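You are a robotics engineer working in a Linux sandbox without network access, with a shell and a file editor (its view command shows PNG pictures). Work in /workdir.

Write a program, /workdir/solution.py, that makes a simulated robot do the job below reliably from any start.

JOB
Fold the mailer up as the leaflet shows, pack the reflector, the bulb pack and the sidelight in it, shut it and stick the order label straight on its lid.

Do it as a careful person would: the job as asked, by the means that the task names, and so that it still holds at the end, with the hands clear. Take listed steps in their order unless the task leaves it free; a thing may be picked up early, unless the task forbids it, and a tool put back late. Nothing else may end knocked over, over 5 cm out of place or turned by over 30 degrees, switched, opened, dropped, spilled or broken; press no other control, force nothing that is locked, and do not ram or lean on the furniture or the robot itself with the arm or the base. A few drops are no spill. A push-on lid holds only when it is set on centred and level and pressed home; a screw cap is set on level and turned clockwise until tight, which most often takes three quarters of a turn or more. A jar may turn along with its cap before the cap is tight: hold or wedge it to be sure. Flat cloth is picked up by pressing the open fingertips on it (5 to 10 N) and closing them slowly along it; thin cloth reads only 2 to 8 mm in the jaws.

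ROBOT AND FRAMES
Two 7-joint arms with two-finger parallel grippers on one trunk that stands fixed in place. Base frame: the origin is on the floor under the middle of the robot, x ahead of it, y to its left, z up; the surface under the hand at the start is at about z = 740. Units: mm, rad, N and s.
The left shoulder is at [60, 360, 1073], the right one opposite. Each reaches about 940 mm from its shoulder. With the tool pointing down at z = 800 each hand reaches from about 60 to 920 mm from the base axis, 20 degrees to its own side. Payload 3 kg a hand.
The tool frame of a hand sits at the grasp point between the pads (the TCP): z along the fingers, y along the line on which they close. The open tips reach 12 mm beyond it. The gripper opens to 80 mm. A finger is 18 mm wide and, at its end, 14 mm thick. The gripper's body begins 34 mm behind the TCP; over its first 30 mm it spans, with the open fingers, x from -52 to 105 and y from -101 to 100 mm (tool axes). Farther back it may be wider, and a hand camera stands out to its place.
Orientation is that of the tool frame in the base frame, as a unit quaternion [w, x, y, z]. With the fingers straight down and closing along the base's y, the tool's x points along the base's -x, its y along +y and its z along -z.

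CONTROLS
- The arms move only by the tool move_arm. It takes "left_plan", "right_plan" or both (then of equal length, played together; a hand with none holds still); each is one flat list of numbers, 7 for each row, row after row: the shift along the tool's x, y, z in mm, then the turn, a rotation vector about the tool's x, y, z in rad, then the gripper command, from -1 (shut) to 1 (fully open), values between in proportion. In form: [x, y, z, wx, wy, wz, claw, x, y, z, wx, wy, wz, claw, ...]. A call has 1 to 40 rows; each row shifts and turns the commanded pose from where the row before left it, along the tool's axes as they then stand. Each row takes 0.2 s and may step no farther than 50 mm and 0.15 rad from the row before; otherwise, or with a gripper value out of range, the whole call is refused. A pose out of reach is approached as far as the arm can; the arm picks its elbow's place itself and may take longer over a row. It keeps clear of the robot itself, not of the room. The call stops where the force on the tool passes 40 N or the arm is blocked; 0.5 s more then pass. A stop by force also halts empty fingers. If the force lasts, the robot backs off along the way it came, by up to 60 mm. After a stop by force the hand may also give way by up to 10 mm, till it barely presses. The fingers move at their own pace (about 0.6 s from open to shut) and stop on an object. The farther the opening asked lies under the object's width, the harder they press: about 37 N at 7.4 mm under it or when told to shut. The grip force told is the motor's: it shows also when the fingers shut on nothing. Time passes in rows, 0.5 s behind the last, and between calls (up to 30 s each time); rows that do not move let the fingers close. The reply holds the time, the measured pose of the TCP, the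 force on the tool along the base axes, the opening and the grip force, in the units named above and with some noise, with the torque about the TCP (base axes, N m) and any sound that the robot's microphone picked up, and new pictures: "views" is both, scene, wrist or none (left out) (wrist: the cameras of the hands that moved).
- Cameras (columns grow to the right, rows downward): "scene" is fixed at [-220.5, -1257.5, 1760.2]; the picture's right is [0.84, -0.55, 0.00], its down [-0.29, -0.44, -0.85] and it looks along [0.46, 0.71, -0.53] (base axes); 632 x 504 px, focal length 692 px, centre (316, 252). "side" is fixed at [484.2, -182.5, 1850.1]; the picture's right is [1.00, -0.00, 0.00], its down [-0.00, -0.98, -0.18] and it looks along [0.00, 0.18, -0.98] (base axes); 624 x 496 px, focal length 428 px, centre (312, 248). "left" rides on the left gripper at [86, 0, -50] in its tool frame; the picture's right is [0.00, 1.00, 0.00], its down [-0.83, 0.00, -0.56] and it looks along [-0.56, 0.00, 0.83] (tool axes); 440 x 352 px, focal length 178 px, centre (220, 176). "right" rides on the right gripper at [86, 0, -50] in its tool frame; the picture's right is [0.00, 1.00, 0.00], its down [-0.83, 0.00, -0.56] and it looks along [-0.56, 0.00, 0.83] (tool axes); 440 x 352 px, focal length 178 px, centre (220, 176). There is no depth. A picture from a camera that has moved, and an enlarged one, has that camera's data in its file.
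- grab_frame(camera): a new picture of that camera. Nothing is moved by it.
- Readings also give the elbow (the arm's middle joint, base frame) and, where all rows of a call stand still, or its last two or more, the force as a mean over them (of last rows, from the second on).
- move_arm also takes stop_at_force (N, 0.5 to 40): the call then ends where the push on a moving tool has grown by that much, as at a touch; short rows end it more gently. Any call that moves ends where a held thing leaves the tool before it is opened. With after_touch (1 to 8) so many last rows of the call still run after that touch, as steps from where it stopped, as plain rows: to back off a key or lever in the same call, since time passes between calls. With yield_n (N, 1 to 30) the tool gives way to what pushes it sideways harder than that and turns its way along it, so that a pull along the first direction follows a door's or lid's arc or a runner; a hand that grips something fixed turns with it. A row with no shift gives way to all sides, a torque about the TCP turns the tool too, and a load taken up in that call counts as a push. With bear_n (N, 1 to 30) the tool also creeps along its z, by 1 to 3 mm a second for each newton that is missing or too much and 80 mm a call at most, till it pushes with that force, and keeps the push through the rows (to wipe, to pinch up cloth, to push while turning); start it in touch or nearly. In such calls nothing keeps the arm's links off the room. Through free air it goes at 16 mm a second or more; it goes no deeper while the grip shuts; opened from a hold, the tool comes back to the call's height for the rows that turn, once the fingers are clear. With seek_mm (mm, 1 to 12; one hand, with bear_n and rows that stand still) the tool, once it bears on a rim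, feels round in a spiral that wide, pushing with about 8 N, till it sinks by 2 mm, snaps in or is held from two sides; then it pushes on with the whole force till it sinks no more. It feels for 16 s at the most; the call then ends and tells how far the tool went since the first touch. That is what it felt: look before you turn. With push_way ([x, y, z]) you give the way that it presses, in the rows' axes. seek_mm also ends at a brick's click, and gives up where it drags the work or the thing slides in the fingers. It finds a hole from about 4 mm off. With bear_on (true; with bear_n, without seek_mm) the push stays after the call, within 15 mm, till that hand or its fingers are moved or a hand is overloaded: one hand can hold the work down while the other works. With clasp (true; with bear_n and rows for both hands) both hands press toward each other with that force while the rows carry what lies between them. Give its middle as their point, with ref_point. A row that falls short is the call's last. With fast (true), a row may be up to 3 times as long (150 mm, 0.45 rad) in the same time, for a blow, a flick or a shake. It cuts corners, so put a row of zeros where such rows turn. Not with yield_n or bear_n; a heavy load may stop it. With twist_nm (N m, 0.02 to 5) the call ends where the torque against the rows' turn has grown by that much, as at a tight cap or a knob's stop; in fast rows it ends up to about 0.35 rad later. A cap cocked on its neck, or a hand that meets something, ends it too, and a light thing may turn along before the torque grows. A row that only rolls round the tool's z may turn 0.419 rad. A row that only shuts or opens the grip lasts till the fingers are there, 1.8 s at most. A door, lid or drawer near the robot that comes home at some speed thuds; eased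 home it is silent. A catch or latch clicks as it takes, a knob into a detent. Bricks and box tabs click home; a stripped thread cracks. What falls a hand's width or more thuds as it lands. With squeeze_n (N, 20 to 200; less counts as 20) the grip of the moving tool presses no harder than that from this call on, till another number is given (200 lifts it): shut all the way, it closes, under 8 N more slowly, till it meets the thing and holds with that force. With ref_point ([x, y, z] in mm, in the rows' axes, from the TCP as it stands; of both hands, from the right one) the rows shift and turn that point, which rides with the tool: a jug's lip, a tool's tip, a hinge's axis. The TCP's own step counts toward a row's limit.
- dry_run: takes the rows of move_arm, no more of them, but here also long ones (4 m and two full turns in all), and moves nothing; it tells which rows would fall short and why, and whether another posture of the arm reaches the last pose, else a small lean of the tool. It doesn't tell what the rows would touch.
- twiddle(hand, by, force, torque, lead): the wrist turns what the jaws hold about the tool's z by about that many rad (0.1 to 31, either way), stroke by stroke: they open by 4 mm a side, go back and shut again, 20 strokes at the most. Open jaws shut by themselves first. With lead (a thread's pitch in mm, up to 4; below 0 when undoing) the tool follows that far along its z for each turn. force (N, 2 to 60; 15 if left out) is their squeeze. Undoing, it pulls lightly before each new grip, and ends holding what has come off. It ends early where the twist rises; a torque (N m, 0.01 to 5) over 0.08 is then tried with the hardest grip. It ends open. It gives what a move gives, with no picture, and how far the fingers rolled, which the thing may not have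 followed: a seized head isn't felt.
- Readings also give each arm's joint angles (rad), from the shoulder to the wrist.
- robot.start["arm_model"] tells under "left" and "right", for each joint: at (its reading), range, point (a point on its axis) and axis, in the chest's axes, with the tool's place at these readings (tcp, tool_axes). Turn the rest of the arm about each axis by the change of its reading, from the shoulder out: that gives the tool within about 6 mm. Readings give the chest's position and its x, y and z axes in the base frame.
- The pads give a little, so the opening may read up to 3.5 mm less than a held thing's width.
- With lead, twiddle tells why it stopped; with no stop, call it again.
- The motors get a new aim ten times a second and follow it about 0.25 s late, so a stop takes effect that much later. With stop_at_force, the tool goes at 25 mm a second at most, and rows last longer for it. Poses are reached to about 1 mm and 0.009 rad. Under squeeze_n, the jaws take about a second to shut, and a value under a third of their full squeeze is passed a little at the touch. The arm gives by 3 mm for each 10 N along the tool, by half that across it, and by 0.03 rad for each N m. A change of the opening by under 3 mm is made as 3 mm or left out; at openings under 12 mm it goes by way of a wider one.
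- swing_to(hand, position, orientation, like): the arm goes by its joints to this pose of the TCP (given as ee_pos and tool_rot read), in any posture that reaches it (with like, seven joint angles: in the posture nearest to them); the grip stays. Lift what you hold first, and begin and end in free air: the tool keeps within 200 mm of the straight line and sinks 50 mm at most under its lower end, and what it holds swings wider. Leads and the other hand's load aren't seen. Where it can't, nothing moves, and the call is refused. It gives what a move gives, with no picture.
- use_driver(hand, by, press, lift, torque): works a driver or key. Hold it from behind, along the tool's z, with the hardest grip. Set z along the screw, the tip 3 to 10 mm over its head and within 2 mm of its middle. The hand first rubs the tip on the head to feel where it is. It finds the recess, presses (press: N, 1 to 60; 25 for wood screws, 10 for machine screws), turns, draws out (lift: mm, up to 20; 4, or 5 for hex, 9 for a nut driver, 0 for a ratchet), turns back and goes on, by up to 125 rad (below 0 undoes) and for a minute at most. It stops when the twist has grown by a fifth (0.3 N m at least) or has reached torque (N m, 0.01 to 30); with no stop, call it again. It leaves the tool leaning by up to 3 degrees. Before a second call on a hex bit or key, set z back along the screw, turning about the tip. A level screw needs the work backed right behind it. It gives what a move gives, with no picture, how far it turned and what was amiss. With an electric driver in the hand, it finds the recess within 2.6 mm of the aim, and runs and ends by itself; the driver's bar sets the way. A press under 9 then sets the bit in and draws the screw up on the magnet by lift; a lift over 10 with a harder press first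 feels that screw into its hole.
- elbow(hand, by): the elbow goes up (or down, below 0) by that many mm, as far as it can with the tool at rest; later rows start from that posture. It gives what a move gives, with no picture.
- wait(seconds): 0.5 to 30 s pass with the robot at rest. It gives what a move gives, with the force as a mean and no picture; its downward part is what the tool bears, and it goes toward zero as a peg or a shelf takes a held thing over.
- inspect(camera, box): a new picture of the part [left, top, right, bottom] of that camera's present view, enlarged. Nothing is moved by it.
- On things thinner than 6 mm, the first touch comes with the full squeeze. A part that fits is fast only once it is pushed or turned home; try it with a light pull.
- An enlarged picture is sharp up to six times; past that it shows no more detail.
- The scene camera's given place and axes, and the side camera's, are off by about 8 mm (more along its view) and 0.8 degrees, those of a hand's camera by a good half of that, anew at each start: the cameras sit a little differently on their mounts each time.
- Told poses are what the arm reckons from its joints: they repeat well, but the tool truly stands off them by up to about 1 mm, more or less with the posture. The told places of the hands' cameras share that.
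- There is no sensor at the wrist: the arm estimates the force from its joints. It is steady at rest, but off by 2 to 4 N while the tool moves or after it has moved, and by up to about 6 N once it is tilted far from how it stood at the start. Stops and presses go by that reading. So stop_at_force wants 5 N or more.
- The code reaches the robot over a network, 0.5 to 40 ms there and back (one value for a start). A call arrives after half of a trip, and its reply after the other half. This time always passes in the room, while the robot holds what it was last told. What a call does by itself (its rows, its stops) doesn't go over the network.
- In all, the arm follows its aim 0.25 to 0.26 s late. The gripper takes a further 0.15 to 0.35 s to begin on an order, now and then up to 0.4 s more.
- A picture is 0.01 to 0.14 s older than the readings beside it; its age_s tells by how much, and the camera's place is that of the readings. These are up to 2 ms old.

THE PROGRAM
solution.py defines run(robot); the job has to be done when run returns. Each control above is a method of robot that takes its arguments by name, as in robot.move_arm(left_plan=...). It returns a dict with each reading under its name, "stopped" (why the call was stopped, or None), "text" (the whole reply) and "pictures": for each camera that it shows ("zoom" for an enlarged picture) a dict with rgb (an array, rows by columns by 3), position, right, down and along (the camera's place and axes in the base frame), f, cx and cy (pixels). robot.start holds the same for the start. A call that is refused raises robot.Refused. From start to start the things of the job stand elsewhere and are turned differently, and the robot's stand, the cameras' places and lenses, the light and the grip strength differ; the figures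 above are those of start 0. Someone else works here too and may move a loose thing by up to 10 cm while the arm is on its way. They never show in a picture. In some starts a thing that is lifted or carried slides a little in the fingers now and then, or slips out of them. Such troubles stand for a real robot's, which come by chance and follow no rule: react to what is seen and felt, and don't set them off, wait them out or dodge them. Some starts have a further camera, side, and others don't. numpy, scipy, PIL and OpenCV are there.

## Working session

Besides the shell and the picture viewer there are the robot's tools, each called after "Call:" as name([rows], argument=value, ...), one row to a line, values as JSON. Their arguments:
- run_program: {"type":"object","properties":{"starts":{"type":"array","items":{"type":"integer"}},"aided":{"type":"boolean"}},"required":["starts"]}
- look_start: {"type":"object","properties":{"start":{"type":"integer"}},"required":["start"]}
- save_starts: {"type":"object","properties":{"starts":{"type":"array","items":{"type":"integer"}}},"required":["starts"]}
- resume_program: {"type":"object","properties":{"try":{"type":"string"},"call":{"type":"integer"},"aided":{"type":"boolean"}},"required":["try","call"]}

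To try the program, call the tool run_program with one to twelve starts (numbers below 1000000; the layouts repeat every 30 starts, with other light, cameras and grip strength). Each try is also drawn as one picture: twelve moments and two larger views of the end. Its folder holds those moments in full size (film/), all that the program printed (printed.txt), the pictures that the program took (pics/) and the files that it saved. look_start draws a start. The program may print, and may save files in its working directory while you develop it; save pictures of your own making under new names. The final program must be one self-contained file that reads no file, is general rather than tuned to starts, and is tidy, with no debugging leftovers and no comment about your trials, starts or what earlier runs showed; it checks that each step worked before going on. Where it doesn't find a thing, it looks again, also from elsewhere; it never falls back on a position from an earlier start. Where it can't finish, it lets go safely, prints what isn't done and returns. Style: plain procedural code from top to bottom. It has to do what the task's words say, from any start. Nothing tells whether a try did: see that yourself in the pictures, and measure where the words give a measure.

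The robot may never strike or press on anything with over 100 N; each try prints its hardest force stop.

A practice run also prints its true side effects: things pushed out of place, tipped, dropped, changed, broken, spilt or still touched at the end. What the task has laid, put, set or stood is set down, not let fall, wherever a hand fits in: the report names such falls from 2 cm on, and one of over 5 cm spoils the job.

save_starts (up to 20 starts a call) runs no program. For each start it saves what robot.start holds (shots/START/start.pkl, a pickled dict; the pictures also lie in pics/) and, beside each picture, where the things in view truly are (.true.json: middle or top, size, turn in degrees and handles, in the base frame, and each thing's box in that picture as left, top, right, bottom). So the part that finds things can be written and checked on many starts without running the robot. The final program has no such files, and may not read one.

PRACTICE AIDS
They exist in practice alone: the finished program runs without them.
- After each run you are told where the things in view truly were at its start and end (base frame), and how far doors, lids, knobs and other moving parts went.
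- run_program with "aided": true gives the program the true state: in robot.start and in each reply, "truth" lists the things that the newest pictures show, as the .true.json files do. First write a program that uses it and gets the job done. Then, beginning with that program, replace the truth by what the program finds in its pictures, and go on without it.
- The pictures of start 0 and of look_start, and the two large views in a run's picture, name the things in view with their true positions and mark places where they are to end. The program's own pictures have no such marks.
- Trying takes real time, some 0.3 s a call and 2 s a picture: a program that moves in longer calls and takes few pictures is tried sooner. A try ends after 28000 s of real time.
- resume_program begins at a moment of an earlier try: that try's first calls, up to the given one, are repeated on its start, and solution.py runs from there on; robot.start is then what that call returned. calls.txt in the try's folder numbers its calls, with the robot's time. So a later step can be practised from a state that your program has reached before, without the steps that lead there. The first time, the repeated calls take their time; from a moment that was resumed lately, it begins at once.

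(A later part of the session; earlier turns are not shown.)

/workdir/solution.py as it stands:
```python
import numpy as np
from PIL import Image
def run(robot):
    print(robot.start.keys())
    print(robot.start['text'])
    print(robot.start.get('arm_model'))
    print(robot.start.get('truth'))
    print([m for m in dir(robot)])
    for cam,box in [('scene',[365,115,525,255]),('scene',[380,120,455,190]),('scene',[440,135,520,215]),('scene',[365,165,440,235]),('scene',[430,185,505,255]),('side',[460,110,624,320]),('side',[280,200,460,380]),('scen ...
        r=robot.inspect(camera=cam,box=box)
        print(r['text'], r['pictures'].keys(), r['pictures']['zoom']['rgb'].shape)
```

View /workdir/tmp/leaf.png

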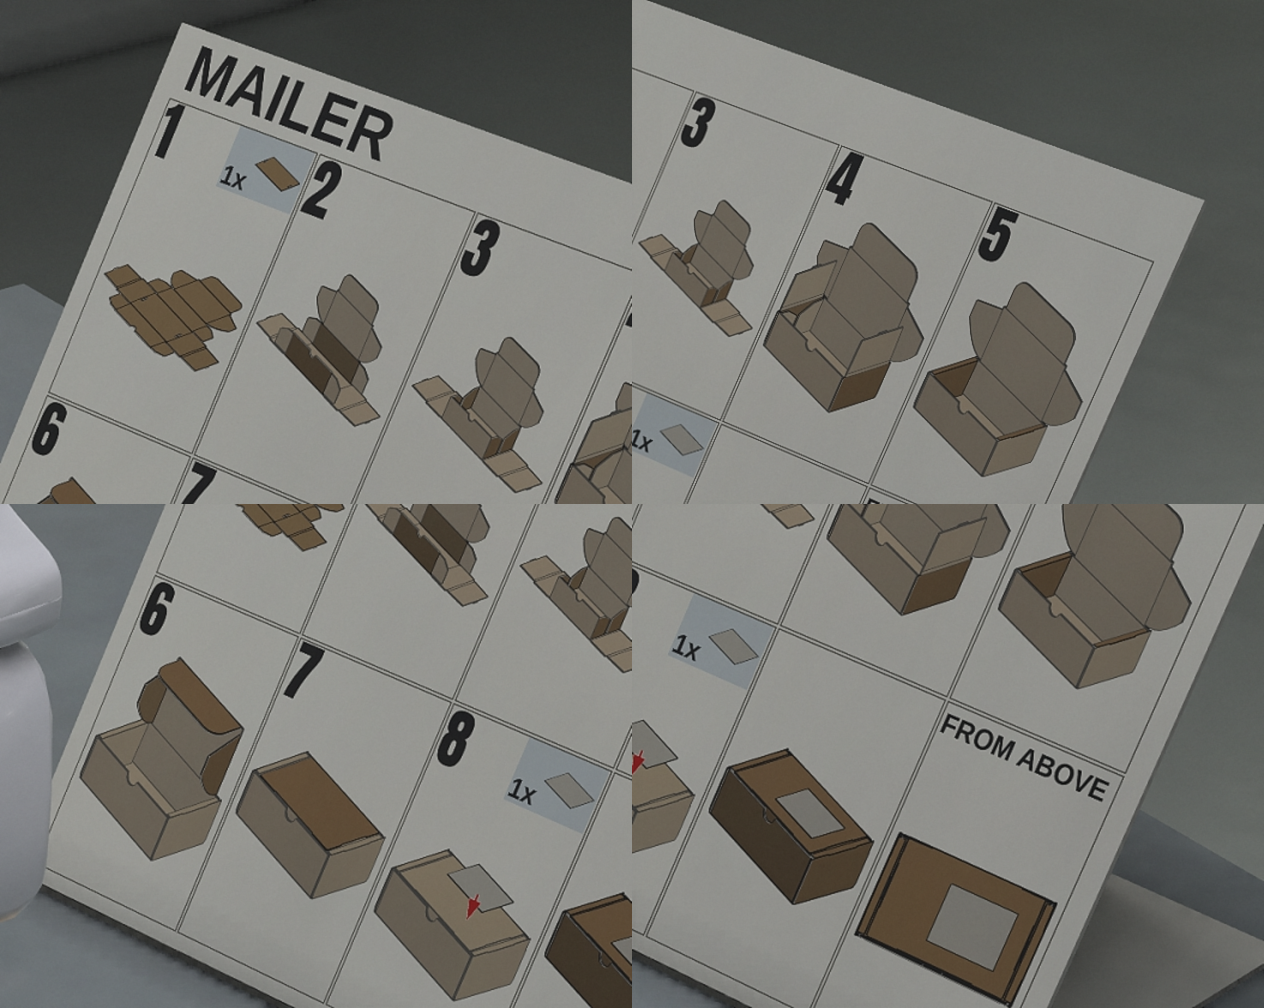

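View /workdir/tmp/sides.png

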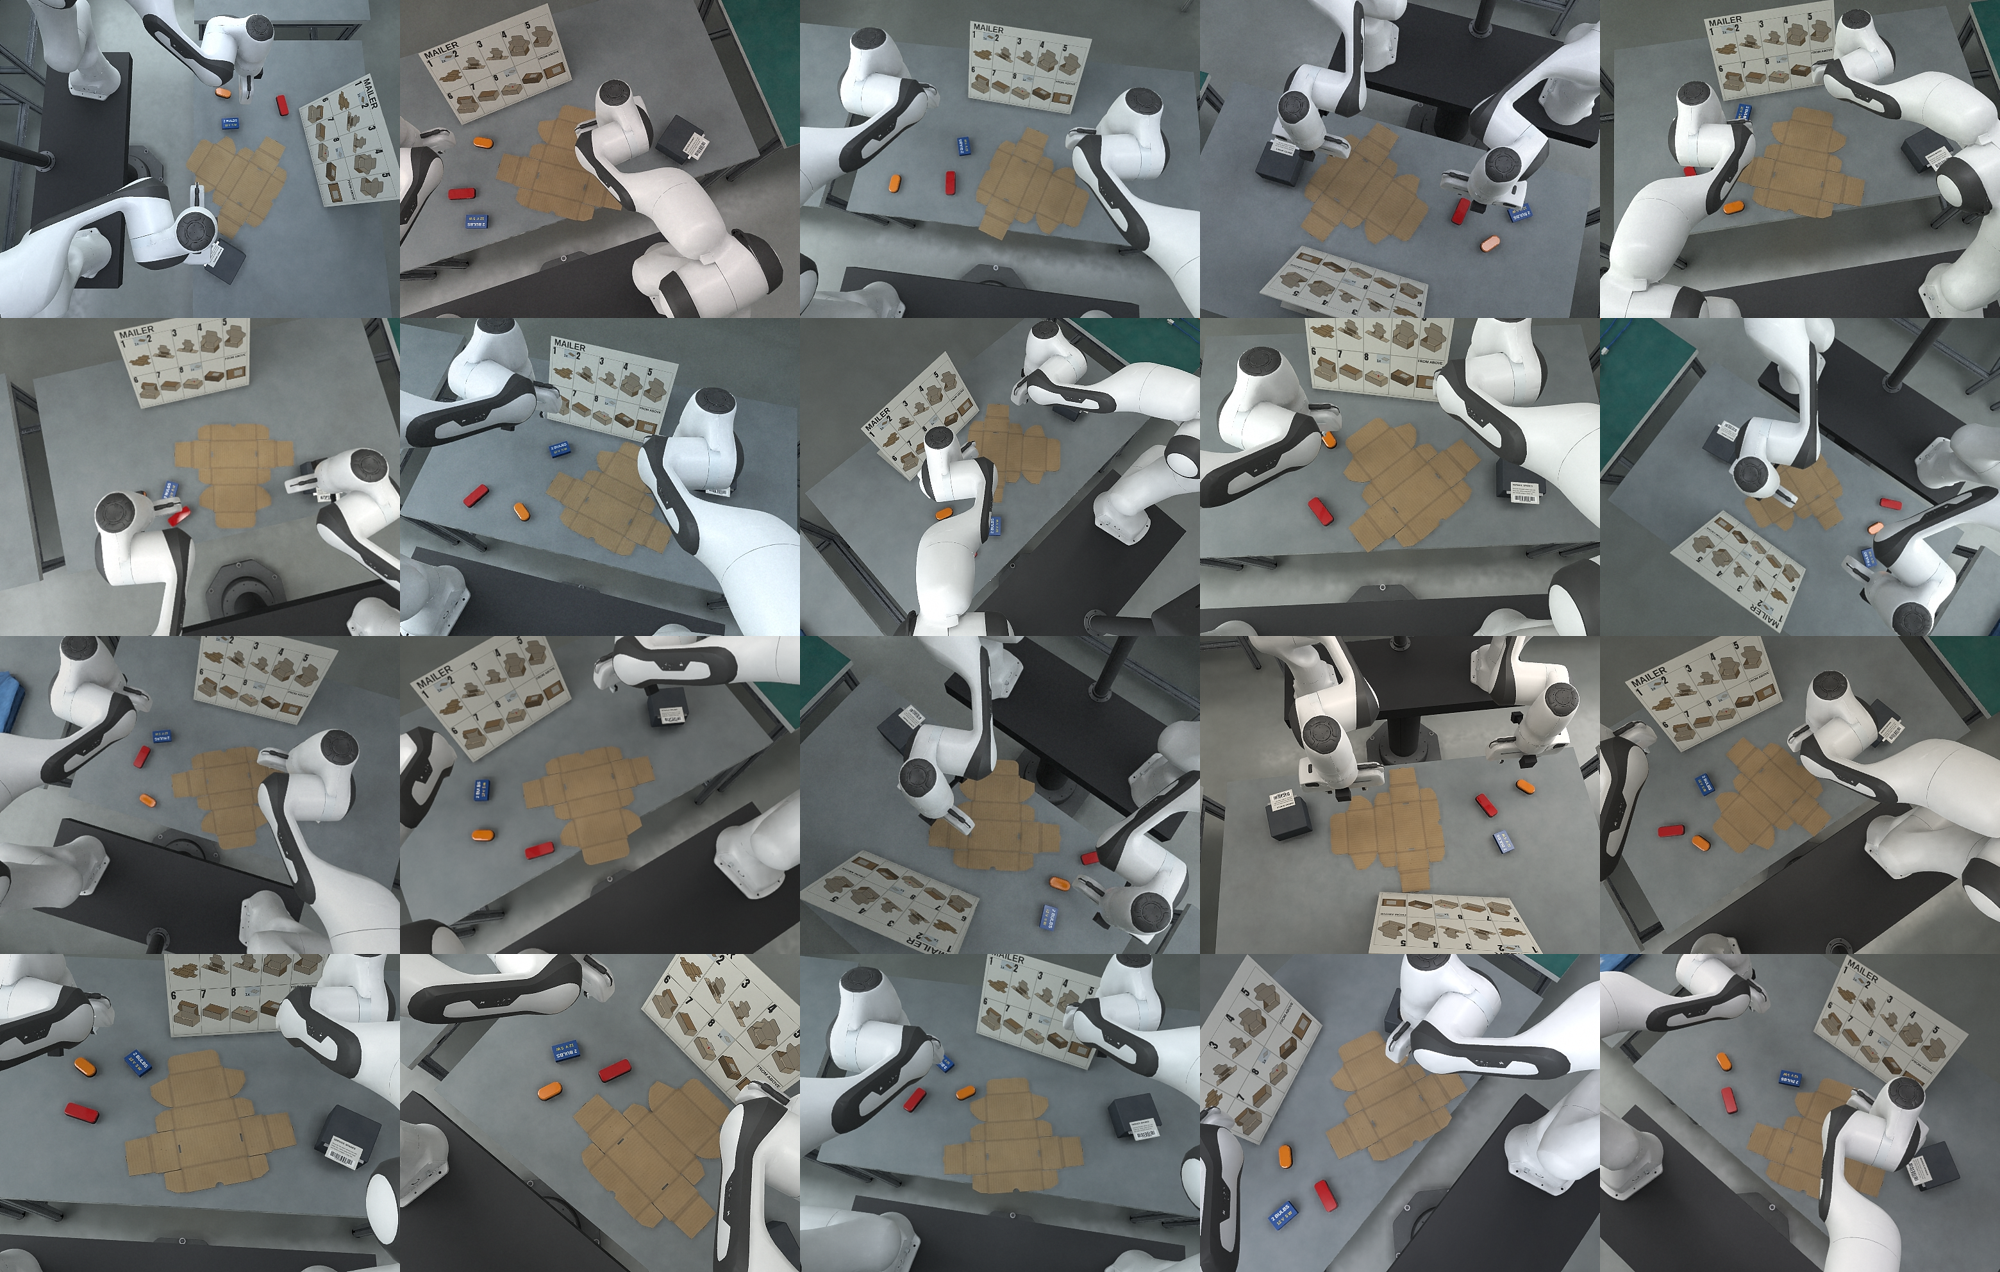

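```bash
cd /workdir; cat > lib0.py <<'E'
import numpy as np
from scipy.spatial.transform import Rotation as Rot
def q2R(q): return Rot.from_quat([q[1],q[2],q[3],q[0]]).as_matrix()
def R2q(R):
    q=Rot.from_matrix(R).as_quat(); return [float(q[3]),float(q[0]),float(q[1]),float(q[2])]
def Rz(a): return Rot.from_rotvec([0,0,a]).as_matrix()
def Ry(a): return Rot.from_rotvec([0,a,0]).as_matrix()
def Rx(a): return Rot.from_rotvec([a,0,0]).as_matrix()
DOWN=np.diag([-1.,1,-1])
def rows_to(p0,R0,p1,R1,g,step=45,turn=0.14):
    rv=Rot.from_matrix(R0.T@R1).as_rotvec()
    n=int(max(1,np.ceil(np.linalg.norm(p1-p0)/step),np.ceil(np.linalg.norm(rv)/turn)))
    out=[];R=R0
    for i in range(n):
        out+=list(R.T@(p1-p0)/n)+list(rv/n)+[g]
        R=R@Rot.from_rotvec(rv/n).as_matrix()
    return [float(v) for v in out]
E
cat lib0.py > solution.py; cat >> solution.py <<'E'
def run(robot):
    s=robot.start
    def go(h,p,R,g=1,**k):
        nonlocal s
        s=robot.move_arm(**{h+'_plan':rows_to(np.array(s[h+'_ee_pos']),q2R(s[h+'_tool_rot']),np.array(p,float),R,g)},**k)
        print(s['text'])
    go('left',[450,400,1050],DOWN)
    # camera straight down over the blank
    Rc=Ry(0.595)@DOWN
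    print(Rc@np.array([-.5626,0,.8267]))
    cam=np.array([640,-70,1010.])
    go('right',cam-Rc@np.array([86,0,-50]),Rc,views='both')
    for box in [[110,88,220,176],[220,88,330,176],[110,176,220,264],[220,176,330,264],[0,0,220,176],[220,0,440,176],[80,0,360,224]]:
        robot.inspect(camera='right',box=box)
    # leaflet
    Rc=Rz(0.1)@Ry(-0.2)@DOWN
    cam=np.array([800,-60,1090.])
    go('right',cam-Rc@np.array([86,0,-50]),Rc,views='both')
    for box in [[80,60,360,284],[80,60,220,172],[220,60,360,172],[80,172,220,284],[220,172,360,284]]:
        robot.inspect(camera='right',box=box)
E
```

```text
(no output)
```

Call:
run_program(starts=[0])

```text
start 0: the program ran to its end; ended at 5 s after 15 calls; force stops 0; side effects: none; picture: runs/003_start0/film.png
truly, at the start (base frame, mm): mailer middle [680.0, -102.0, 741.0], turned 58.0 degrees; reflector middle [828.0, 241.0, 748.0], turned -78.0 degrees; mailer inside top [676.0, -99.0, 743.0], turned 58.0 degrees; bulb pack middle [605.0, 161.0, 748.0], turned 3.0 degrees; sidelight middle [576.0, 297.0, 748.0], turned 163.0 degrees; order label middle [521.0, -353.0, 816.0], turned -121.0 degrees; mailer right lid wing middle [593.0, 70.0, 741.0], turned to 0.0 degrees (shut 90.0, open 0.0); mailer right back ear middle [667.0, 33.0, 741.0], turned to 0.0 degrees (shut 90.0, open 0.0); mailer right inner wall middle [779.0, 59.0, 741.0], turned to -0.0 degrees (shut 90.0, open 0.0); label feeder middle [567.0, -380.0, 777.0], turned -121.0 degrees; mailer left back ear middle [554.0, -150.0, 741.0], turned to 0.0 degrees (shut 90.0, open 0.0); mailer left inner wall middle [580.0, -262.0, 741.0], turned to -0.0 degrees (shut 90.0, open 0.0); mailer right wall top middle [761.0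, 30.0, 741.0], turned to -0.0 degrees (shut 90.0, open 0.0); mailer left wall top middle [598.0, -233.0, 741.0], turned to -0.0 degrees (shut 90.0, open 0.0); mailer left lid wing middle [487.0, -100.0, 741.0], turned to 0.0 degrees (shut 90.0, open 0.0); mailer tuck flap middle [474.0, 26.0, 741.0], turned to -0.0 degrees (shut 90.0, open 0.0)
truly, at the end (base frame, mm): mailer middle [680.0, -102.0, 741.0], turned 58.0 degrees; reflector middle [828.0, 241.0, 748.0], turned -78.0 degrees; mailer inside top [676.0, -99.0, 743.0], turned 58.0 degrees; bulb pack middle [605.0, 161.0, 748.0], turned 3.0 degrees; sidelight middle [576.0, 297.0, 748.0], turned 163.0 degrees; order label middle [521.0, -353.0, 816.0], turned -121.0 degrees; mailer back wall middle [609.0, -58.0, 741.0], turned to -0.0 degrees (shut 90.0, open 0.0); mailer right outer wall middle [743.0, 1.0, 741.0], turned to -0.0 degrees (shut 90.0, open 0.0); mailer front wall middle [750.0, -145.0, 741.0], turned to 0.0 degrees (shut 90.0, open 0.0); mailer right back ear middle [667.0, 33.0, 741.0], turned to 0.0 degrees (shut 90.0, open 0.0); mailer right front ear middle [806.0, -53.0, 741.0], turned to -0.0 degrees (shut 90.0, open 0.0); mailer right wall top middle [761.0, 30.0, 741.0], turned to -0.0 degrees (shut 90.0, open 0.0); mailer left outer wall middle [617.0, -204.0, 741.0], turned to -0.0 degrees (shut 90.0, open 0.0); mailer left back ear middle [554.0, -150.0, 741.0], turned to 0.0 degrees (shut 90.0, open 0.0); mailer lid middle [540.0, -15.0, 741.0], turned to -0.0 degrees (shut 90.0, open 0.0); mailer right inner wall middle [779.0, 59.0, 741.0], turned to -0.0 degrees (shut 90.0, open 0.0)
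truly, parts that move: mailer right lid wing turns from 90 (shut) to 0 (open) degrees: 0 at the start, 0 to 0 on the way, 0 at the end; mailer right back ear turns from 90 (shut) to 0 (open) degrees: 0 at the start, 0 to 0 on the way, 0 at the end; mailer right inner wall turns from 90 (shut) to 0 (open) degrees: -0 at the start, -0 to -0 on the way, -0 at the end; mailer left back ear turns from 90 (shut) to 0 (open) degrees: 0 at the start, 0 to 0 on the way, 0 at the end; mailer left inner wall turns from 90 (shut) to 0 (open) degrees: -0 at the start, -0 to -0 on the way, -0 at the end; mailer right wall top turns from 90 (shut) to 0 (open) degrees: -0 at the start, -0 to -0 on the way, -0 at the end; mailer left wall top turns from 90 (shut) to 0 (open) degrees: -0 at the start, -0 to -0 on the way, -0 at the end; mailer left lid wing turns from 90 (shut) to 0 (open) degrees: 0 at the start, 0 to 0 on the way, 0 at the end
pos: [450.1, 399.5, 1048.9]
left_tool_rot: [0.002, 0.001, 1.0, -0.002]
left_contact_force: [-1.9, -0.9, 0.4]
left_wrist_torque: [0.24, -0.51, -0.15]
left_width: 79.9
left_grip_force: 0.1
left_joint angles: [-0.021, -0.457, -0.079, 2.595, -0.037, 1.0, -0.073]
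left_elbow: [-6.0, 365.1, 1393.2]
right_ee_pos: [471.3, -227.0, 1069.8]
right_tool_rot: [-0.001, 0.001, 1.0, 0.0]
right_contact_force: [-1.2, -1.4, -0.8]
right_wrist_torque: [0.15, -0.14, 0.0]
right_width: 79.9
right_grip_force: 0.0
right_joint angles: [0.173, -0.347, 0.131, 2.44, 0.052, 1.047, 0.272]
right_elbow: [27.7, -355.0, 1398.0]
left joints allow a turn about the tool's z of: [4.363, -2.967]
chest position: [0.4, -0.2, 1073.0]
chest axes: [[1.0, 0.0001, -0.0003], [-0.0001, 1.0, 0.0001], [0.0003, -0.0001, 1.0]]
[ 0.00254376  0.         -0.99997259]
t: 4.6
left_ee_pos: [450.2, 399.7, 1049.7]
left_tool_rot: [0.0, 0.001, 1.0, 0.0]
left_contact_force: [-0.8, 1.9, 2.3]
left_wrist_torque: [-0.33, -0.02, 0.02]
left_width: 79.9
left_grip_force: 0.1
left_joint angles: [-0.023, -0.456, -0.077, 2.592, -0.04, 1.005, -0.07]
left_elbow: [-4.9, 364.9, 1393.1]
right_ee_pos: [682.2, -69.7, 920.2]
right_tool_rot: [-0.29, 0.001, 0.957, -0.001]
right_contact_force: [-1.8, -0.2, 1.3]
right_wrist_torque: [0.0, -0.25, 0.01]
right_width: 79.9
right_grip_force: 0.0
right_joint angles: [0.295, 1.234, 0.258, 0.469, 0.0, 1.99, 0.45]
right_elbow: [365.1, -246.0, 1102.1]
right joints allow a turn about the tool's z of: [0.0, 0.0]
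chest position: [0.3, -0.1, 1073.0]
chest axes: [[1.0, -0.0001, -0.0002], [0.0001, 1.0, -0.0001], [0.0002, 0.0001, 1.0]]
t: 5.3
left_ee_pos: [450.0, 399.7, 1049.8]
left_tool_rot: [0.0, 0.001, 1.0, 0.0]
left_contact_force: [0.2, 0.7, 2.6]
left_wrist_torque: [-0.16, 0.03, 0.03]
left_width: 79.9
left_grip_force: 0.0
left_joint angles: [-0.023, -0.456, -0.077, 2.59, -0.04, 1.005, -0.07]
left_elbow: [-4.9, 364.9, 1393.1]
right_ee_pos: [681.0, -70.2, 920.6]
right_tool_rot: [-0.291, 0.0, 0.957, -0.001]
right_contact_force: [-1.6, -0.3, 1.5]
right_wrist_torque: [0.01, -0.23, -0.01]
right_width: 79.9
right_grip_force: 0.1
right_joint angles: [0.293, 1.227, 0.258, 0.48, 0.0, 1.99, 0.45]
right_elbow: [365.2, -246.0, 1104.0]
right hand out of reach, approached as far as the arm can: row 1 (row 1: the arm is stretched; short by 44.0 mm and 0.14 rad)
right joints allow a turn about the tool's z of: [1.571, -4.189]
chest position: [0.1, -0.1, 1073.0]
chest axes: [[1.0, 0.0, 0.0], [0.0, 1.0, 0.0], [0.0, 0.0, 1.0]]
```

```bash
cd /workdir; ls runs/003_start0/pics | grep png; cat runs/003_start0/calls.txt; cat > mont.py <<'E'
import sys
from PIL import Image, ImageDraw
def mont(files,out,cols=3,w=None):
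    ims=[Image.open(f).convert('RGB') for f in files]
    if w: ims=[im.resize((w,int(im.height*w/im.width)),Image.LANCZOS) for im in ims]
    cw=max(i.width for i in ims); ch=max(i.height for i in ims)
    rows=(len(ims)+cols-1)//cols
    W=Image.new('RGB',(cw*cols,ch*rows))
    d=ImageDraw.Draw(W)
    for i,im in enumerate(ims):
        W.paste(im,((i%cols)*cw,(i//cols)*ch)); d.text(((i%cols)*cw+3,(i//cols)*ch+3),files[i].split('/')[-1],fill=(255,255,0))
    W.save(out)
if __name__=='__main__':
    mont(sys.argv[4:],sys.argv[1],int(sys.argv[2]),int(sys.argv[3]) or None)
E
python3 mont.py tmp/a.png 4 0 $(ls runs/003_start0/pics/*.png | grep -v 000_ | grep -v -E "scene|side" | head -8)
```

```text
000_left.png
000_right.png
000_scene.png
000_side.png
002_right.png
002_scene.png
003_zoom.png
004_zoom.png
005_zoom.png
006_zoom.png
007_zoom.png
008_zoom.png
009_zoom.png
010_right.png
010_scene.png
011_zoom.png
012_zoom.png
013_zoom.png
014_zoom.png
015_zoom.png
1 1.8 s move_arm
2 4.6 s move_arm
3 4.6 s inspect
4 4.6 s inspect
5 4.6 s inspect
6 4.6 s inspect
7 4.6 s inspect
8 4.6 s inspect
9 4.6 s inspect
10 5.3 s move_arm
11 5.4 s inspect
12 5.4 s inspect
13 5.4 s inspect
14 5.4 s inspect
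15 5.4 s inspect
```

View /workdir/tmp/a.png

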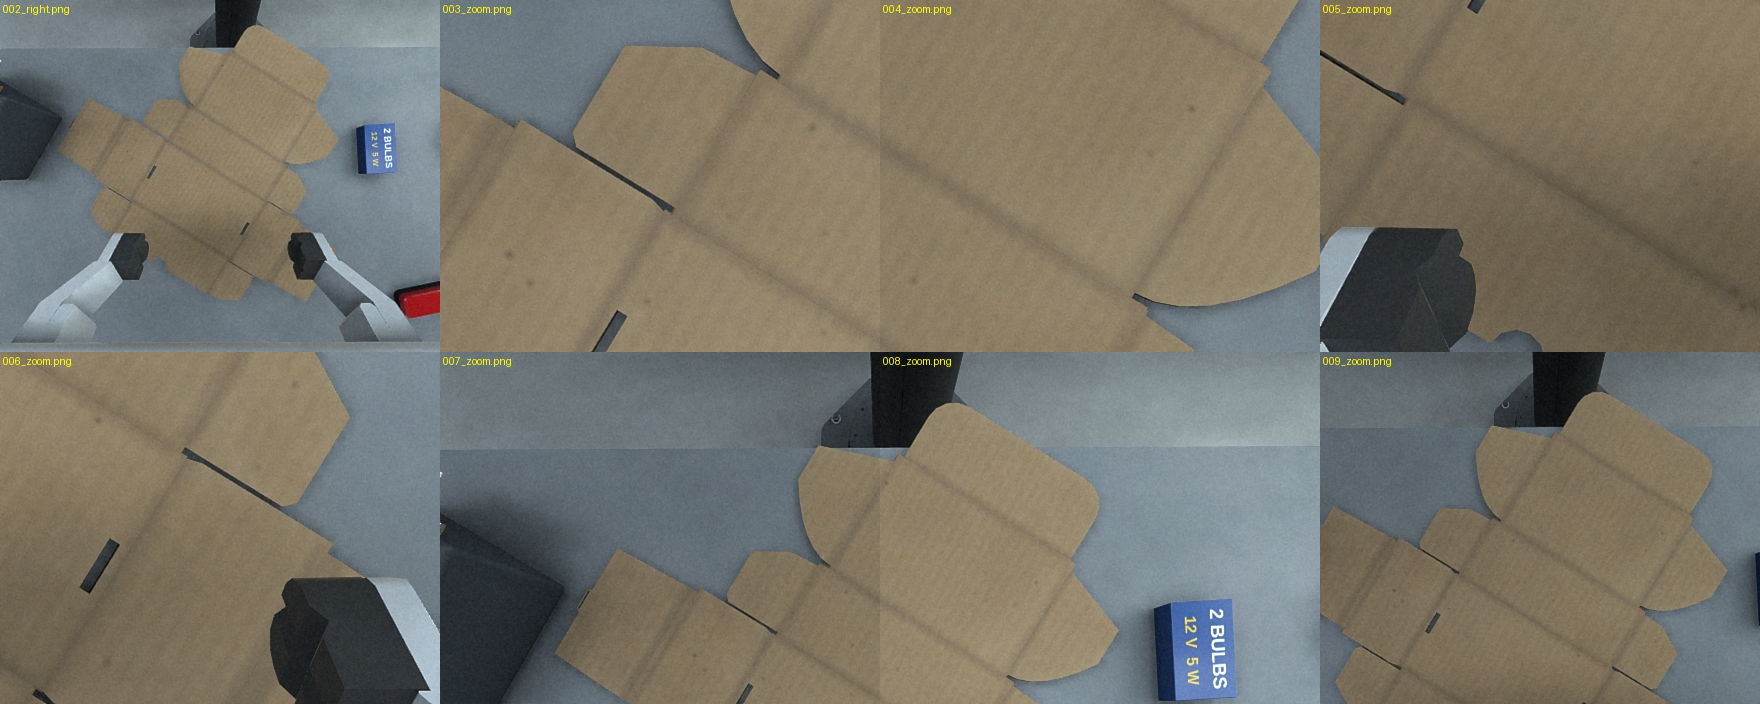

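```bash
cd /workdir; cat > rect.py <<'E'
import numpy as np, json, cv2
from PIL import Image
def load(p):
    c=json.load(open(p.replace('.png','.json'))); c['rgb']=np.array(Image.open(p).convert('RGB')); return c
def proj(c,P):
    d=np.asarray(P,float)-np.array(c['position']); z=d@np.array(c['along'])
    return np.stack([c['cx']+c['f']*(d@np.array(c['right']))/z,c['cy']+c['f']*(d@np.array(c['down']))/z],-1)
def rect(c,o,yaw,xr,yr,s=3,z=None):
    xs=np.arange(xr[0],xr[1],1/s); ys=np.arange(yr[1],yr[0],-1/s)
    X,Y=np.meshgrid(xs,ys); ca,sa=np.cos(yaw),np.sin(yaw)
    P=np.stack([o[0]+ca*X-sa*Y,o[1]+sa*X+ca*Y,np.full_like(X,o[2])],-1)
    uv=(proj(c,P)-0.5).astype(np.float32)
    return cv2.remap(c['rgb'],uv[...,0],uv[...,1],cv2.INTER_CUBIC)
def grid(im,xr,yr,s,step=20):
    im=im.copy()
    for x in range(int(np.ceil(xr[0]/step))*step,int(xr[1]),step):
        u=int((x-xr[0])*s); im[::4,u]=(255,255,0); cv2.putText(im,str(x),(u+2,12),0,0.4,(255,255,255),1)
    for y in range(int(np.ceil(yr[0]/step))*step,int(yr[1]),step):
        v=min(int((yr[1]-y)*s),im.shape[0]-1); im[v,::4]=(255,255,0); cv2.putText(im,str(y),(2,v-2),0,0.4,(255,255,255),1)
    return im
E
python3 - <<'E'
import json,glob,numpy as np,collections
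from rect import *
D=collections.defaultdict(list)
for s in range(20):
    T={}
    for f in glob.glob(f'/workdir/shots/{s}/pics/*.true.json'):
        for t in json.load(open(f))['things']: T[t['name']]=t
    m=T['mailer']; a=np.radians(m['yaw']); R=np.array([[np.cos(a),-np.sin(a),0],[np.sin(a),np.cos(a),0],[0,0,1]]); o=np.array(m['centre'])
    for n,t in T.items():
        if n.startswith('mailer '):
            for k in ('centre','pivot','top'):
                if k in t: D[n,k].append((np.array(t[k])-o)@R)
            if 'axis' in t: D[n,'axis'].append(np.array(t['axis'])@R)
            if 'handles' in t: D[n,'handle'].append((np.array(t['handles'][0])-o)@R)
        elif n not in('mailer','reflector','bulb pack','sidelight','order label','label feeder'): print(s,t)
for k in sorted(D): print(k,len(D[k]),np.mean(D[k],0).round(1),np.std(D[k],0).round(1))
c=load('runs/002_start0/pics/007_zoom.png')
xr=(-210,210);yr=(-130,280)
im=rect(c,(680,-102,742.5),np.radians(58),xr,yr,3)
Image.fromarray(grid(im,xr,yr,3)).save('tmp/a.png')
E
```

```text
15 {'name': 'leaflet', 'centre': [846.0, -160.0, 873.0], 'size': [420.0, 193.0, 265.0], 'yaw': -83.0, 'tilt': 0, 'foot_top_z': [740.0, 1005.0], 'box': [0, 185, 158, 352]}
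17 {'name': 'leaflet', 'centre': [832.0, 0.0, 873.0], 'size': [420.0, 193.0, 265.0], 'yaw': -103.0, 'tilt': 0, 'foot_top_z': [740.0, 1005.0], 'box': [0, 192, 188, 313]}
('mailer back wall', 'axis') 15 [ 1. -0.  0.] [0. 0. 0.]
('mailer back wall', 'centre') 15 [ 0.2 83.   0. ] [0.4 0.3 0. ]
('mailer back wall', 'pivot') 15 [-0.  51.4  0. ] [0.4 0.4 0. ]
('mailer front wall', 'axis') 7 [-1.  0.  0.] [0. 0. 0.]
('mailer front wall', 'centre') 7 [ -0.1 -82.7   0. ] [0.6 0.4 0. ]
('mailer front wall', 'pivot') 7 [  0.1 -51.6   0. ] [0.3 0.3 0. ]
('mailer inside', 'top') 20 [-0.1  4.   2. ] [0.4 0.4 0. ]
('mailer left back ear', 'axis') 12 [0. 1. 0.] [0. 0. 0.]
('mailer left back ear', 'centre') 12 [-107.7   81.4    0. ] [0.5 0.4 0. ]
('mailer left back ear', 'handle') 12 [-124.6   77.7    0. ] [0.4 0.3 0. ]
('mailer left back ear', 'pivot') 12 [-85.   83.8   0. ] [0.4 0.4 0. ]
('mailer left front ear', 'axis') 7 [0. 1. 0.] [0. 0. 0.]
('mailer left front ear', 'centre') 7 [-107.7  -81.6    0. ] [0.3 0.4 0. ]
('mailer left front ear', 'handle') 7 [-124.9  -77.8    0. ] [0.5 0.8 0. ]
('mailer left front ear', 'pivot') 7 [-85.1 -83.8   0. ] [0.6 0.3 0. ]
('mailer left inner wall', 'axis') 12 [0. 1. 0.] [0. 0. 0.]
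('mailer left inner wall', 'centre') 12 [-1.888e+02 -1.000e-01  0.000e+00] [0.4 0.8 0. ]
('mailer left inner wall', 'handle') 12 [-212.2    0.     0. ] [0.4 0.8 0. ]
('mailer left inner wall', 'pivot') 12 [-1.58e+02 -1.00e-01  0.00e+00] [0.3 0.7 0. ]
('mailer left lid wing', 'axis') 12 [0. 1. 0.] [0. 0. 0.]
('mailer left lid wing', 'centre') 12 [-100.1  164.3    0. ] [0.8 0.3 0. ]
('mailer left lid wing', 'handle') 12 [-123.1  174.     0. ] [0.7 0.5 0. ]
('mailer left lid wing', 'pivot') 12 [-77.2 162.7   0. ] [0.7 0.4 0. ]
('mailer left outer wall', 'axis') 9 [0. 1. 0.] [0. 0. 0.]
('mailer left outer wall', 'centre') 9 [-1.202e+02  1.000e-01  0.000e+00] [0.3 0.5 0. ]
('mailer left outer wall', 'pivot') 9 [-88.4  -0.1   0. ] [0.3 0.4 0. ]
('mailer left wall top', 'axis') 10 [0. 1. 0.] [0. 0. 0.]
('mailer left wall top', 'centre') 10 [-154.9    0.     0. ] [0.4 0.6 0. ]
('mailer left wall top', 'pivot') 10 [-1.513e+02 -1.000e-01  0.000e+00] [0.4 0.7 0. ]
('mailer lid', 'axis') 14 [ 1. -0.  0.] [0. 0. 0.]
('mailer lid', 'centre') 14 [  0.2 164.5   0. ] [0.6 0.3 0. ]
('mailer lid', 'pivot') 14 [  0.2 114.6   0. ] [0.5 0.4 0. ]
('mailer right back ear', 'axis') 13 [-0. -1.  0.] [0. 0. 0.]
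('mailer right back ear', 'centre') 13 [107.5  81.4   0. ] [0.5 0.7 0. ]
('mailer right back ear', 'handle') 13 [124.5  77.5   0. ] [0.4 0.7 0. ]
('mailer right back ear', 'pivot') 13 [84.9 83.7  0. ] [0.3 0.6 0. ]
('mailer right front ear', 'axis') 10 [-0. -1.  0.] [0. 0. 0.]
('mailer right front ear', 'centre') 10 [107.4 -81.8   0. ] [0.6 0.6 0. ]
('mailer right front ear', 'handle') 10 [124.  -77.8   0. ] [0.5 0.6 0. ]
('mailer right front ear', 'pivot') 10 [ 84.7 -83.7   0. ] [0.4 0.4 0. ]
('mailer right inner wall', 'axis') 13 [-0. -1.  0.] [0. 0. 0.]
('mailer right inner wall', 'centre') 13 [188.7   0.    0. ] [0.4 0.9 0. ]
('mailer right inner wall', 'handle') 13 [2.123e+02 1.000e-01 0.000e+00] [0.3 1.  0. ]
('mailer right inner wall', 'pivot') 13 [1.58e+02 1.00e-01 0.00e+00] [0.4 0.7 0. ]
('mailer right lid wing', 'axis') 13 [-0. -1.  0.] [0. 0. 0.]
('mailer right lid wing', 'centre') 13 [100.2 164.1   0. ] [0.6 0.6 0. ]
('mailer right lid wing', 'handle') 13 [123.2 174.    0. ] [0.7 0.8 0. ]
('mailer right lid wing', 'pivot') 13 [ 77.2 162.7   0. ] [0.7 0.6 0. ]
('mailer right outer wall', 'axis') 13 [-0. -1.  0.] [0. 0. 0.]
('mailer right outer wall', 'centre') 13 [120.   -0.3   0. ] [0.4 0.5 0. ]
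('mailer right outer wall', 'pivot') 13 [88.2 -0.2  0. ] [0.4 0.3 0. ]
('mailer right wall top', 'axis') 13 [-0. -1.  0.] [0. 0. 0.]
('mailer right wall top', 'centre') 13 [ 1.548e+02 -1.000e-01  0.000e+00] [0.4 0.7 0. ]
('mailer right wall top', 'pivot') 13 [151.2  -0.3   0. ] [0.3 0.8 0. ]
('mailer tuck flap', 'axis') 11 [ 1. -0.  0.] [0. 0. 0.]
('mailer tuck flap', 'centre') 11 [  0.4 242.    0. ] [0.7 0.3 0. ]
('mailer tuck flap', 'handle') 11 [2.000e-01 2.621e+02 0.000e+00] [0.9 0.4 0. ]
('mailer tuck flap', 'pivot') 11 [1.000e-01 2.141e+02 0.000e+00] [0.6 0.3 0. ]
```

View /workdir/tmp/a.png

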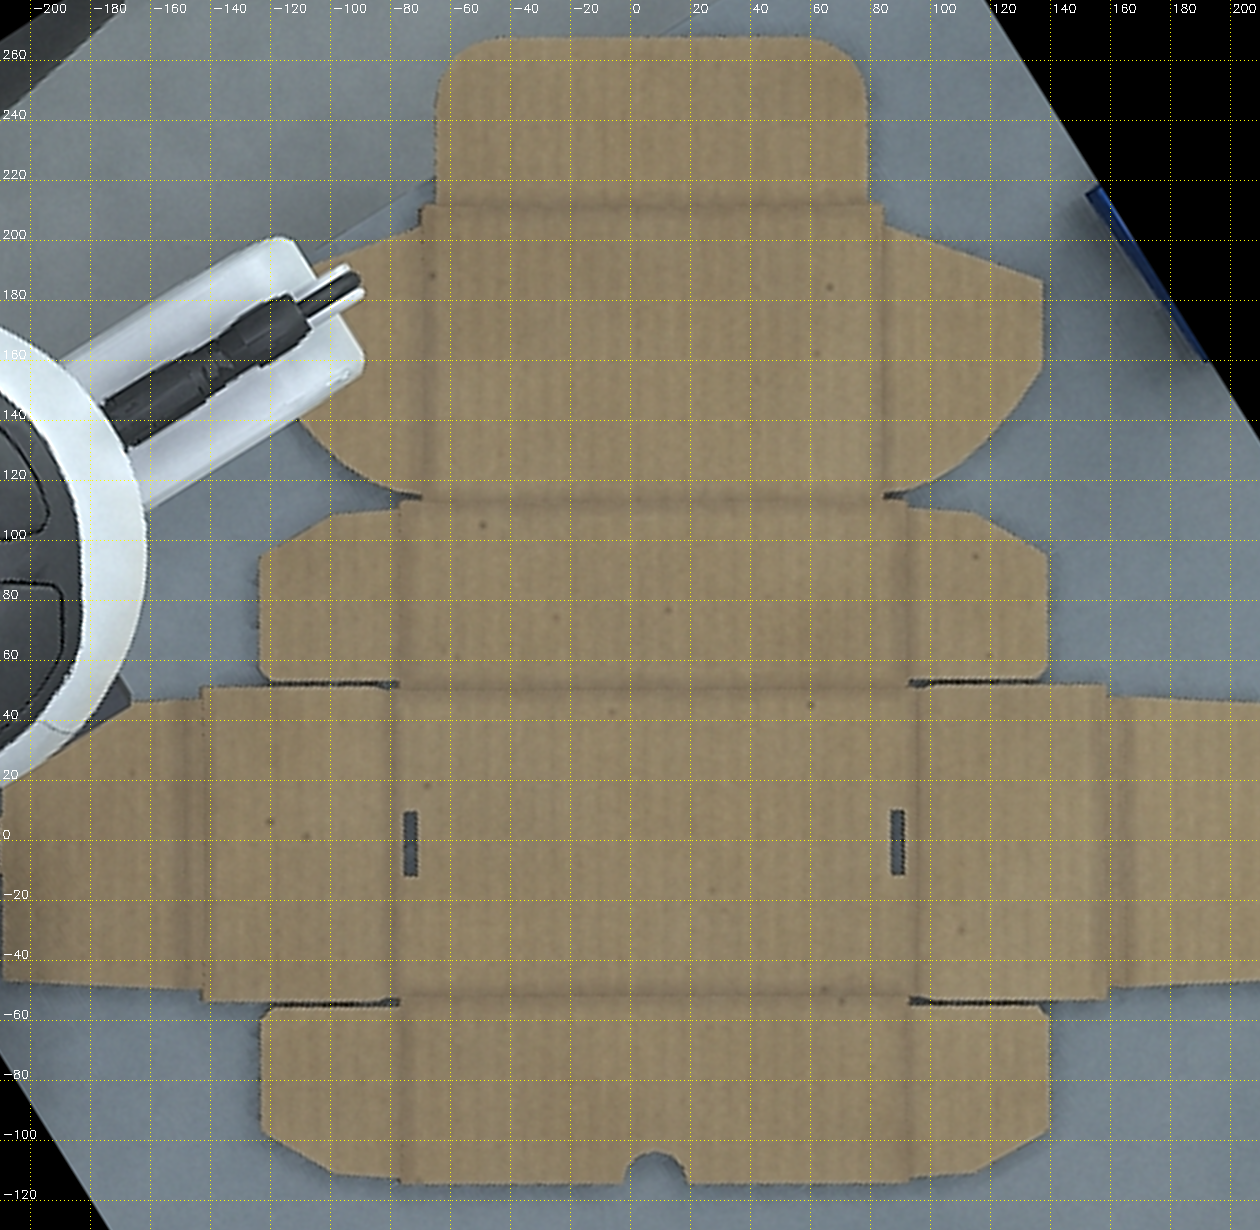

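```bash
cd /workdir; cat >> lib0.py <<'E'
def look_R(d,up=(0,0,1)):
    # tool rotation so that the hand camera looks along d with the picture's up near `up`
    d=np.array(d,float); d/=np.linalg.norm(d); r=np.cross(d,np.array(up,float)); r/=np.linalg.norm(r); dn=np.cross(d,r)
    C=np.array([[0,1,0],[-.8267,0,-.5626],[-.5626,0,.8267]]).T
    return np.array([r,dn,d]).T@C.T
def zoom_at(robot,h,c,P,half):
    d=np.array(P,float)-np.array(c['position']); z=d@np.array(c['along'])
    u=c['cx']+c['f']*(d@np.array(c['right']))/z; v=c['cy']+c['f']*(d@np.array(c['down']))/z
    r=c['f']*half/z; H,W=c['rgb'].shape[:2]
    box=[max(0,u-r*1.25),max(0,v-r),min(W,u+r*1.25),min(H,v+r)]
    return robot.inspect(camera=h,box=[float(b) for b in box])
E
cat lib0.py > solution.py; cat >> solution.py <<'E'
def run(robot):
    s=robot.start
    def go(h,p,R,g=1,**k):
        nonlocal s
        s=robot.move_arm(**{h+'_plan':rows_to(np.array(s[h+'_ee_pos']),q2R(s[h+'_tool_rot']),np.array(p,float),R,g)+[0,0,0,0,0,0,g]*2},**k)
        print([l for l in s['text'].split('\n') if 'reach' in l or 'short' in l], s[h+'_ee_pos'])
    P=np.array([450,100,950.])
    go('left',P,DOWN,-1)
    # right camera looks along +y at the left hand
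    Rc=look_R([0,1,0],(0,0,1))
    go('right',[450,-300,1000],DOWN)
    go('right',[450,-300,1000],Rz(np.pi/2)@DOWN)
    go('right',P+[0,-330,15]-Rc@np.array([86,0,-50]),Rc,views='wrist')
    c=s['pictures']['right']
    zoom_at(robot,'right',c,P+[0,0,60],130); zoom_at(robot,'right',c,P+[0,0,15],50)
    go('left',P,Rz(np.pi/2)@DOWN,0)
    zoom_at(robot,'right',c,P+[0,0,60],130); zoom_at(robot,'right',c,P+[0,0,15],50)
    go('left',P,Rz(np.pi/2)@DOWN,-1)
    zoom_at(robot,'right',c,P+[0,0,15],50)
    go('left',[450,400,1000],DOWN,1)
    Rc=look_R([1,0,-0.6],(0,0,1))
    go('right',[450,-200,1000],DOWN)
    go('right',np.array([560,-150,1020])-Rc@np.array([86,0,-50]),Rc,views='both')
E
```

```text
(no output)
```

Call:
run_program(starts=[16])

```text
start 16: the program ran to its end; ended at 28 s after 14 calls; force stops 0; side effects: none; picture: runs/004_start16/film.png
truly, at the start (base frame, mm): mailer middle [399.0, -116.0, 741.0], turned -97.0 degrees; reflector middle [551.0, 97.0, 748.0], turned -25.0 degrees; mailer inside top [403.0, -117.0, 743.0], turned -97.0 degrees; bulb pack middle [509.0, 237.0, 748.0], turned 145.0 degrees; sidelight middle [395.0, 198.0, 748.0], turned 157.0 degrees; order label middle [369.0, -465.0, 816.0], turned -117.0 degrees; mailer right lid wing middle [550.0, -236.0, 741.0], turned to 0.0 degrees (shut 90.0, open 0.0); mailer right back ear middle [467.0, -233.0, 741.0], turned to 0.0 degrees (shut 90.0, open 0.0); mailer lid middle [562.0, -136.0, 741.0], turned to -0.0 degrees (shut 90.0, open 0.0); mailer tuck flap middle [639.0, -146.0, 741.0], turned to -0.0 degrees (shut 90.0, open 0.0); mailer back wall middle [481.0, -126.0, 741.0], turned to -0.0 degrees (shut 90.0, open 0.0); mailer left inner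 wall middle [422.0, 71.0, 741.0], turned to -0.0 degrees (shut 90.0, open 0.0); mailer right outer wall middle [384.0, -235.0, 741.0], turned to -0.0 degrees (shut 90.0, open 0.0); mailer right wall top middle [380.0, -270.0, 741.0], turned to -0.0 degrees (shut 90.0, open 0.0); mailer right inner wall middle [376.0, -304.0, 741.0], turned to -0.0 degrees (shut 90.0, open 0.0); mailer left wall top middle [418.0, 37.0, 741.0], turned to -0.0 degrees (shut 90.0, open 0.0)
truly, at the end (base frame, mm): mailer middle [399.0, -116.0, 741.0], turned -97.0 degrees; reflector middle [551.0, 97.0, 748.0], turned -25.0 degrees; mailer inside top [403.0, -117.0, 743.0], turned -97.0 degrees; bulb pack middle [509.0, 237.0, 748.0], turned 145.0 degrees; sidelight middle [395.0, 198.0, 748.0], turned 157.0 degrees; order label middle [369.0, -465.0, 816.0], turned -117.0 degrees; mailer lid middle [562.0, -136.0, 741.0], turned to -0.0 degrees (shut 90.0, open 0.0); mailer tuck flap middle [639.0, -146.0, 741.0], turned to -0.0 degrees (shut 90.0, open 0.0); mailer right lid wing middle [550.0, -236.0, 741.0], turned to 0.0 degrees (shut 90.0, open 0.0); mailer back wall middle [481.0, -126.0, 741.0], turned to -0.0 degrees (shut 90.0, open 0.0); mailer left lid wing middle [574.0, -37.0, 741.0], turned to 0.0 degrees (shut 90.0, open 0.0); mailer right back ear middle [467.0, -233.0, 741.0], turned to 0.0 degrees (shut 90.0, open 0.0); mailer left back ear middle [493.0, -20.0, 741.0], turned to 0.0 degrees (shut 90.0, open 0.0); leaflet middle [801.0, -68.0, 873.0], turned -99.0 degrees; mailer right outer wall middle [384.0, -235.0, 741.0], turned to -0.0 degrees (shut 90.0, open 0.0); mailer right wall top middle [380.0, -270.0, 741.0], turned to -0.0 degrees (shut 90.0,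 open 0.0)
truly, parts that move: mailer right lid wing turns from 90 (shut) to 0 (open) degrees: 0 at the start, 0 to 0 on the way, 0 at the end; mailer right back ear turns from 90 (shut) to 0 (open) degrees: 0 at the start, 0 to 0 on the way, 0 at the end; mailer lid turns from 90 (shut) to 0 (open) degrees: -0 at the start, -0 to -0 on the way, -0 at the end; mailer tuck flap turns from 90 (shut) to 0 (open) degrees: -0 at the start, -0 to -0 on the way, -0 at the end; mailer back wall turns from 90 (shut) to 0 (open) degrees: -0 at the start, -0 to -0 on the way, -0 at the end; mailer left inner wall turns from 90 (shut) to 0 (open) degrees: -0 at the start, -0 to -0 on the way, -0 at the end; mailer right outer wall turns from 90 (shut) to 0 (open) degrees: -0 at the start, -0 to -0 on the way, -0 at the end; mailer right wall top turns from 90 (shut) to 0 (open) degrees: -0 at the start, -0 to -0 on the way, -0 at the end
[] [449.8, 100.2, 950.3]
[] [449.8, -300.0, 999.9]
[] [450.3, -299.9, 999.4]
['right hand out of reach, approached as far as the arm can: row 11 (row 11: joint 5, 7 at its end (1 is at the shoulder); short by 8.0 mm and 0.14 rad)'] [450.5, -231.1, 967.5]
[] [450.4, 100.0, 949.8]
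[] [450.2, 99.9, 949.8]
[] [449.4, 400.3, 1001.8]
['right hand out of reach, approached as far as the arm can: row 12 (row 12: joint 5, 6 at its end (1 is at the shoulder); short by 2.0 mm and 0.052 rad)'] [450.0, -211.0, 987.9]
['right hand out of reach, approached as far as the arm can: row 15 (row 15: joint 2, 7 at its end (1 is at the shoulder); short by 11.0 mm and 0.14 rad)'] [577.4, -162.5, 949.9]
```

```bash
cd /workdir; python3 mont.py tmp/a.png 4 0 $(ls runs/004_start16/pics/*.png | grep -v 000_ | grep -v -E "scene|side" | head -8)
```

```text
(no output)
```

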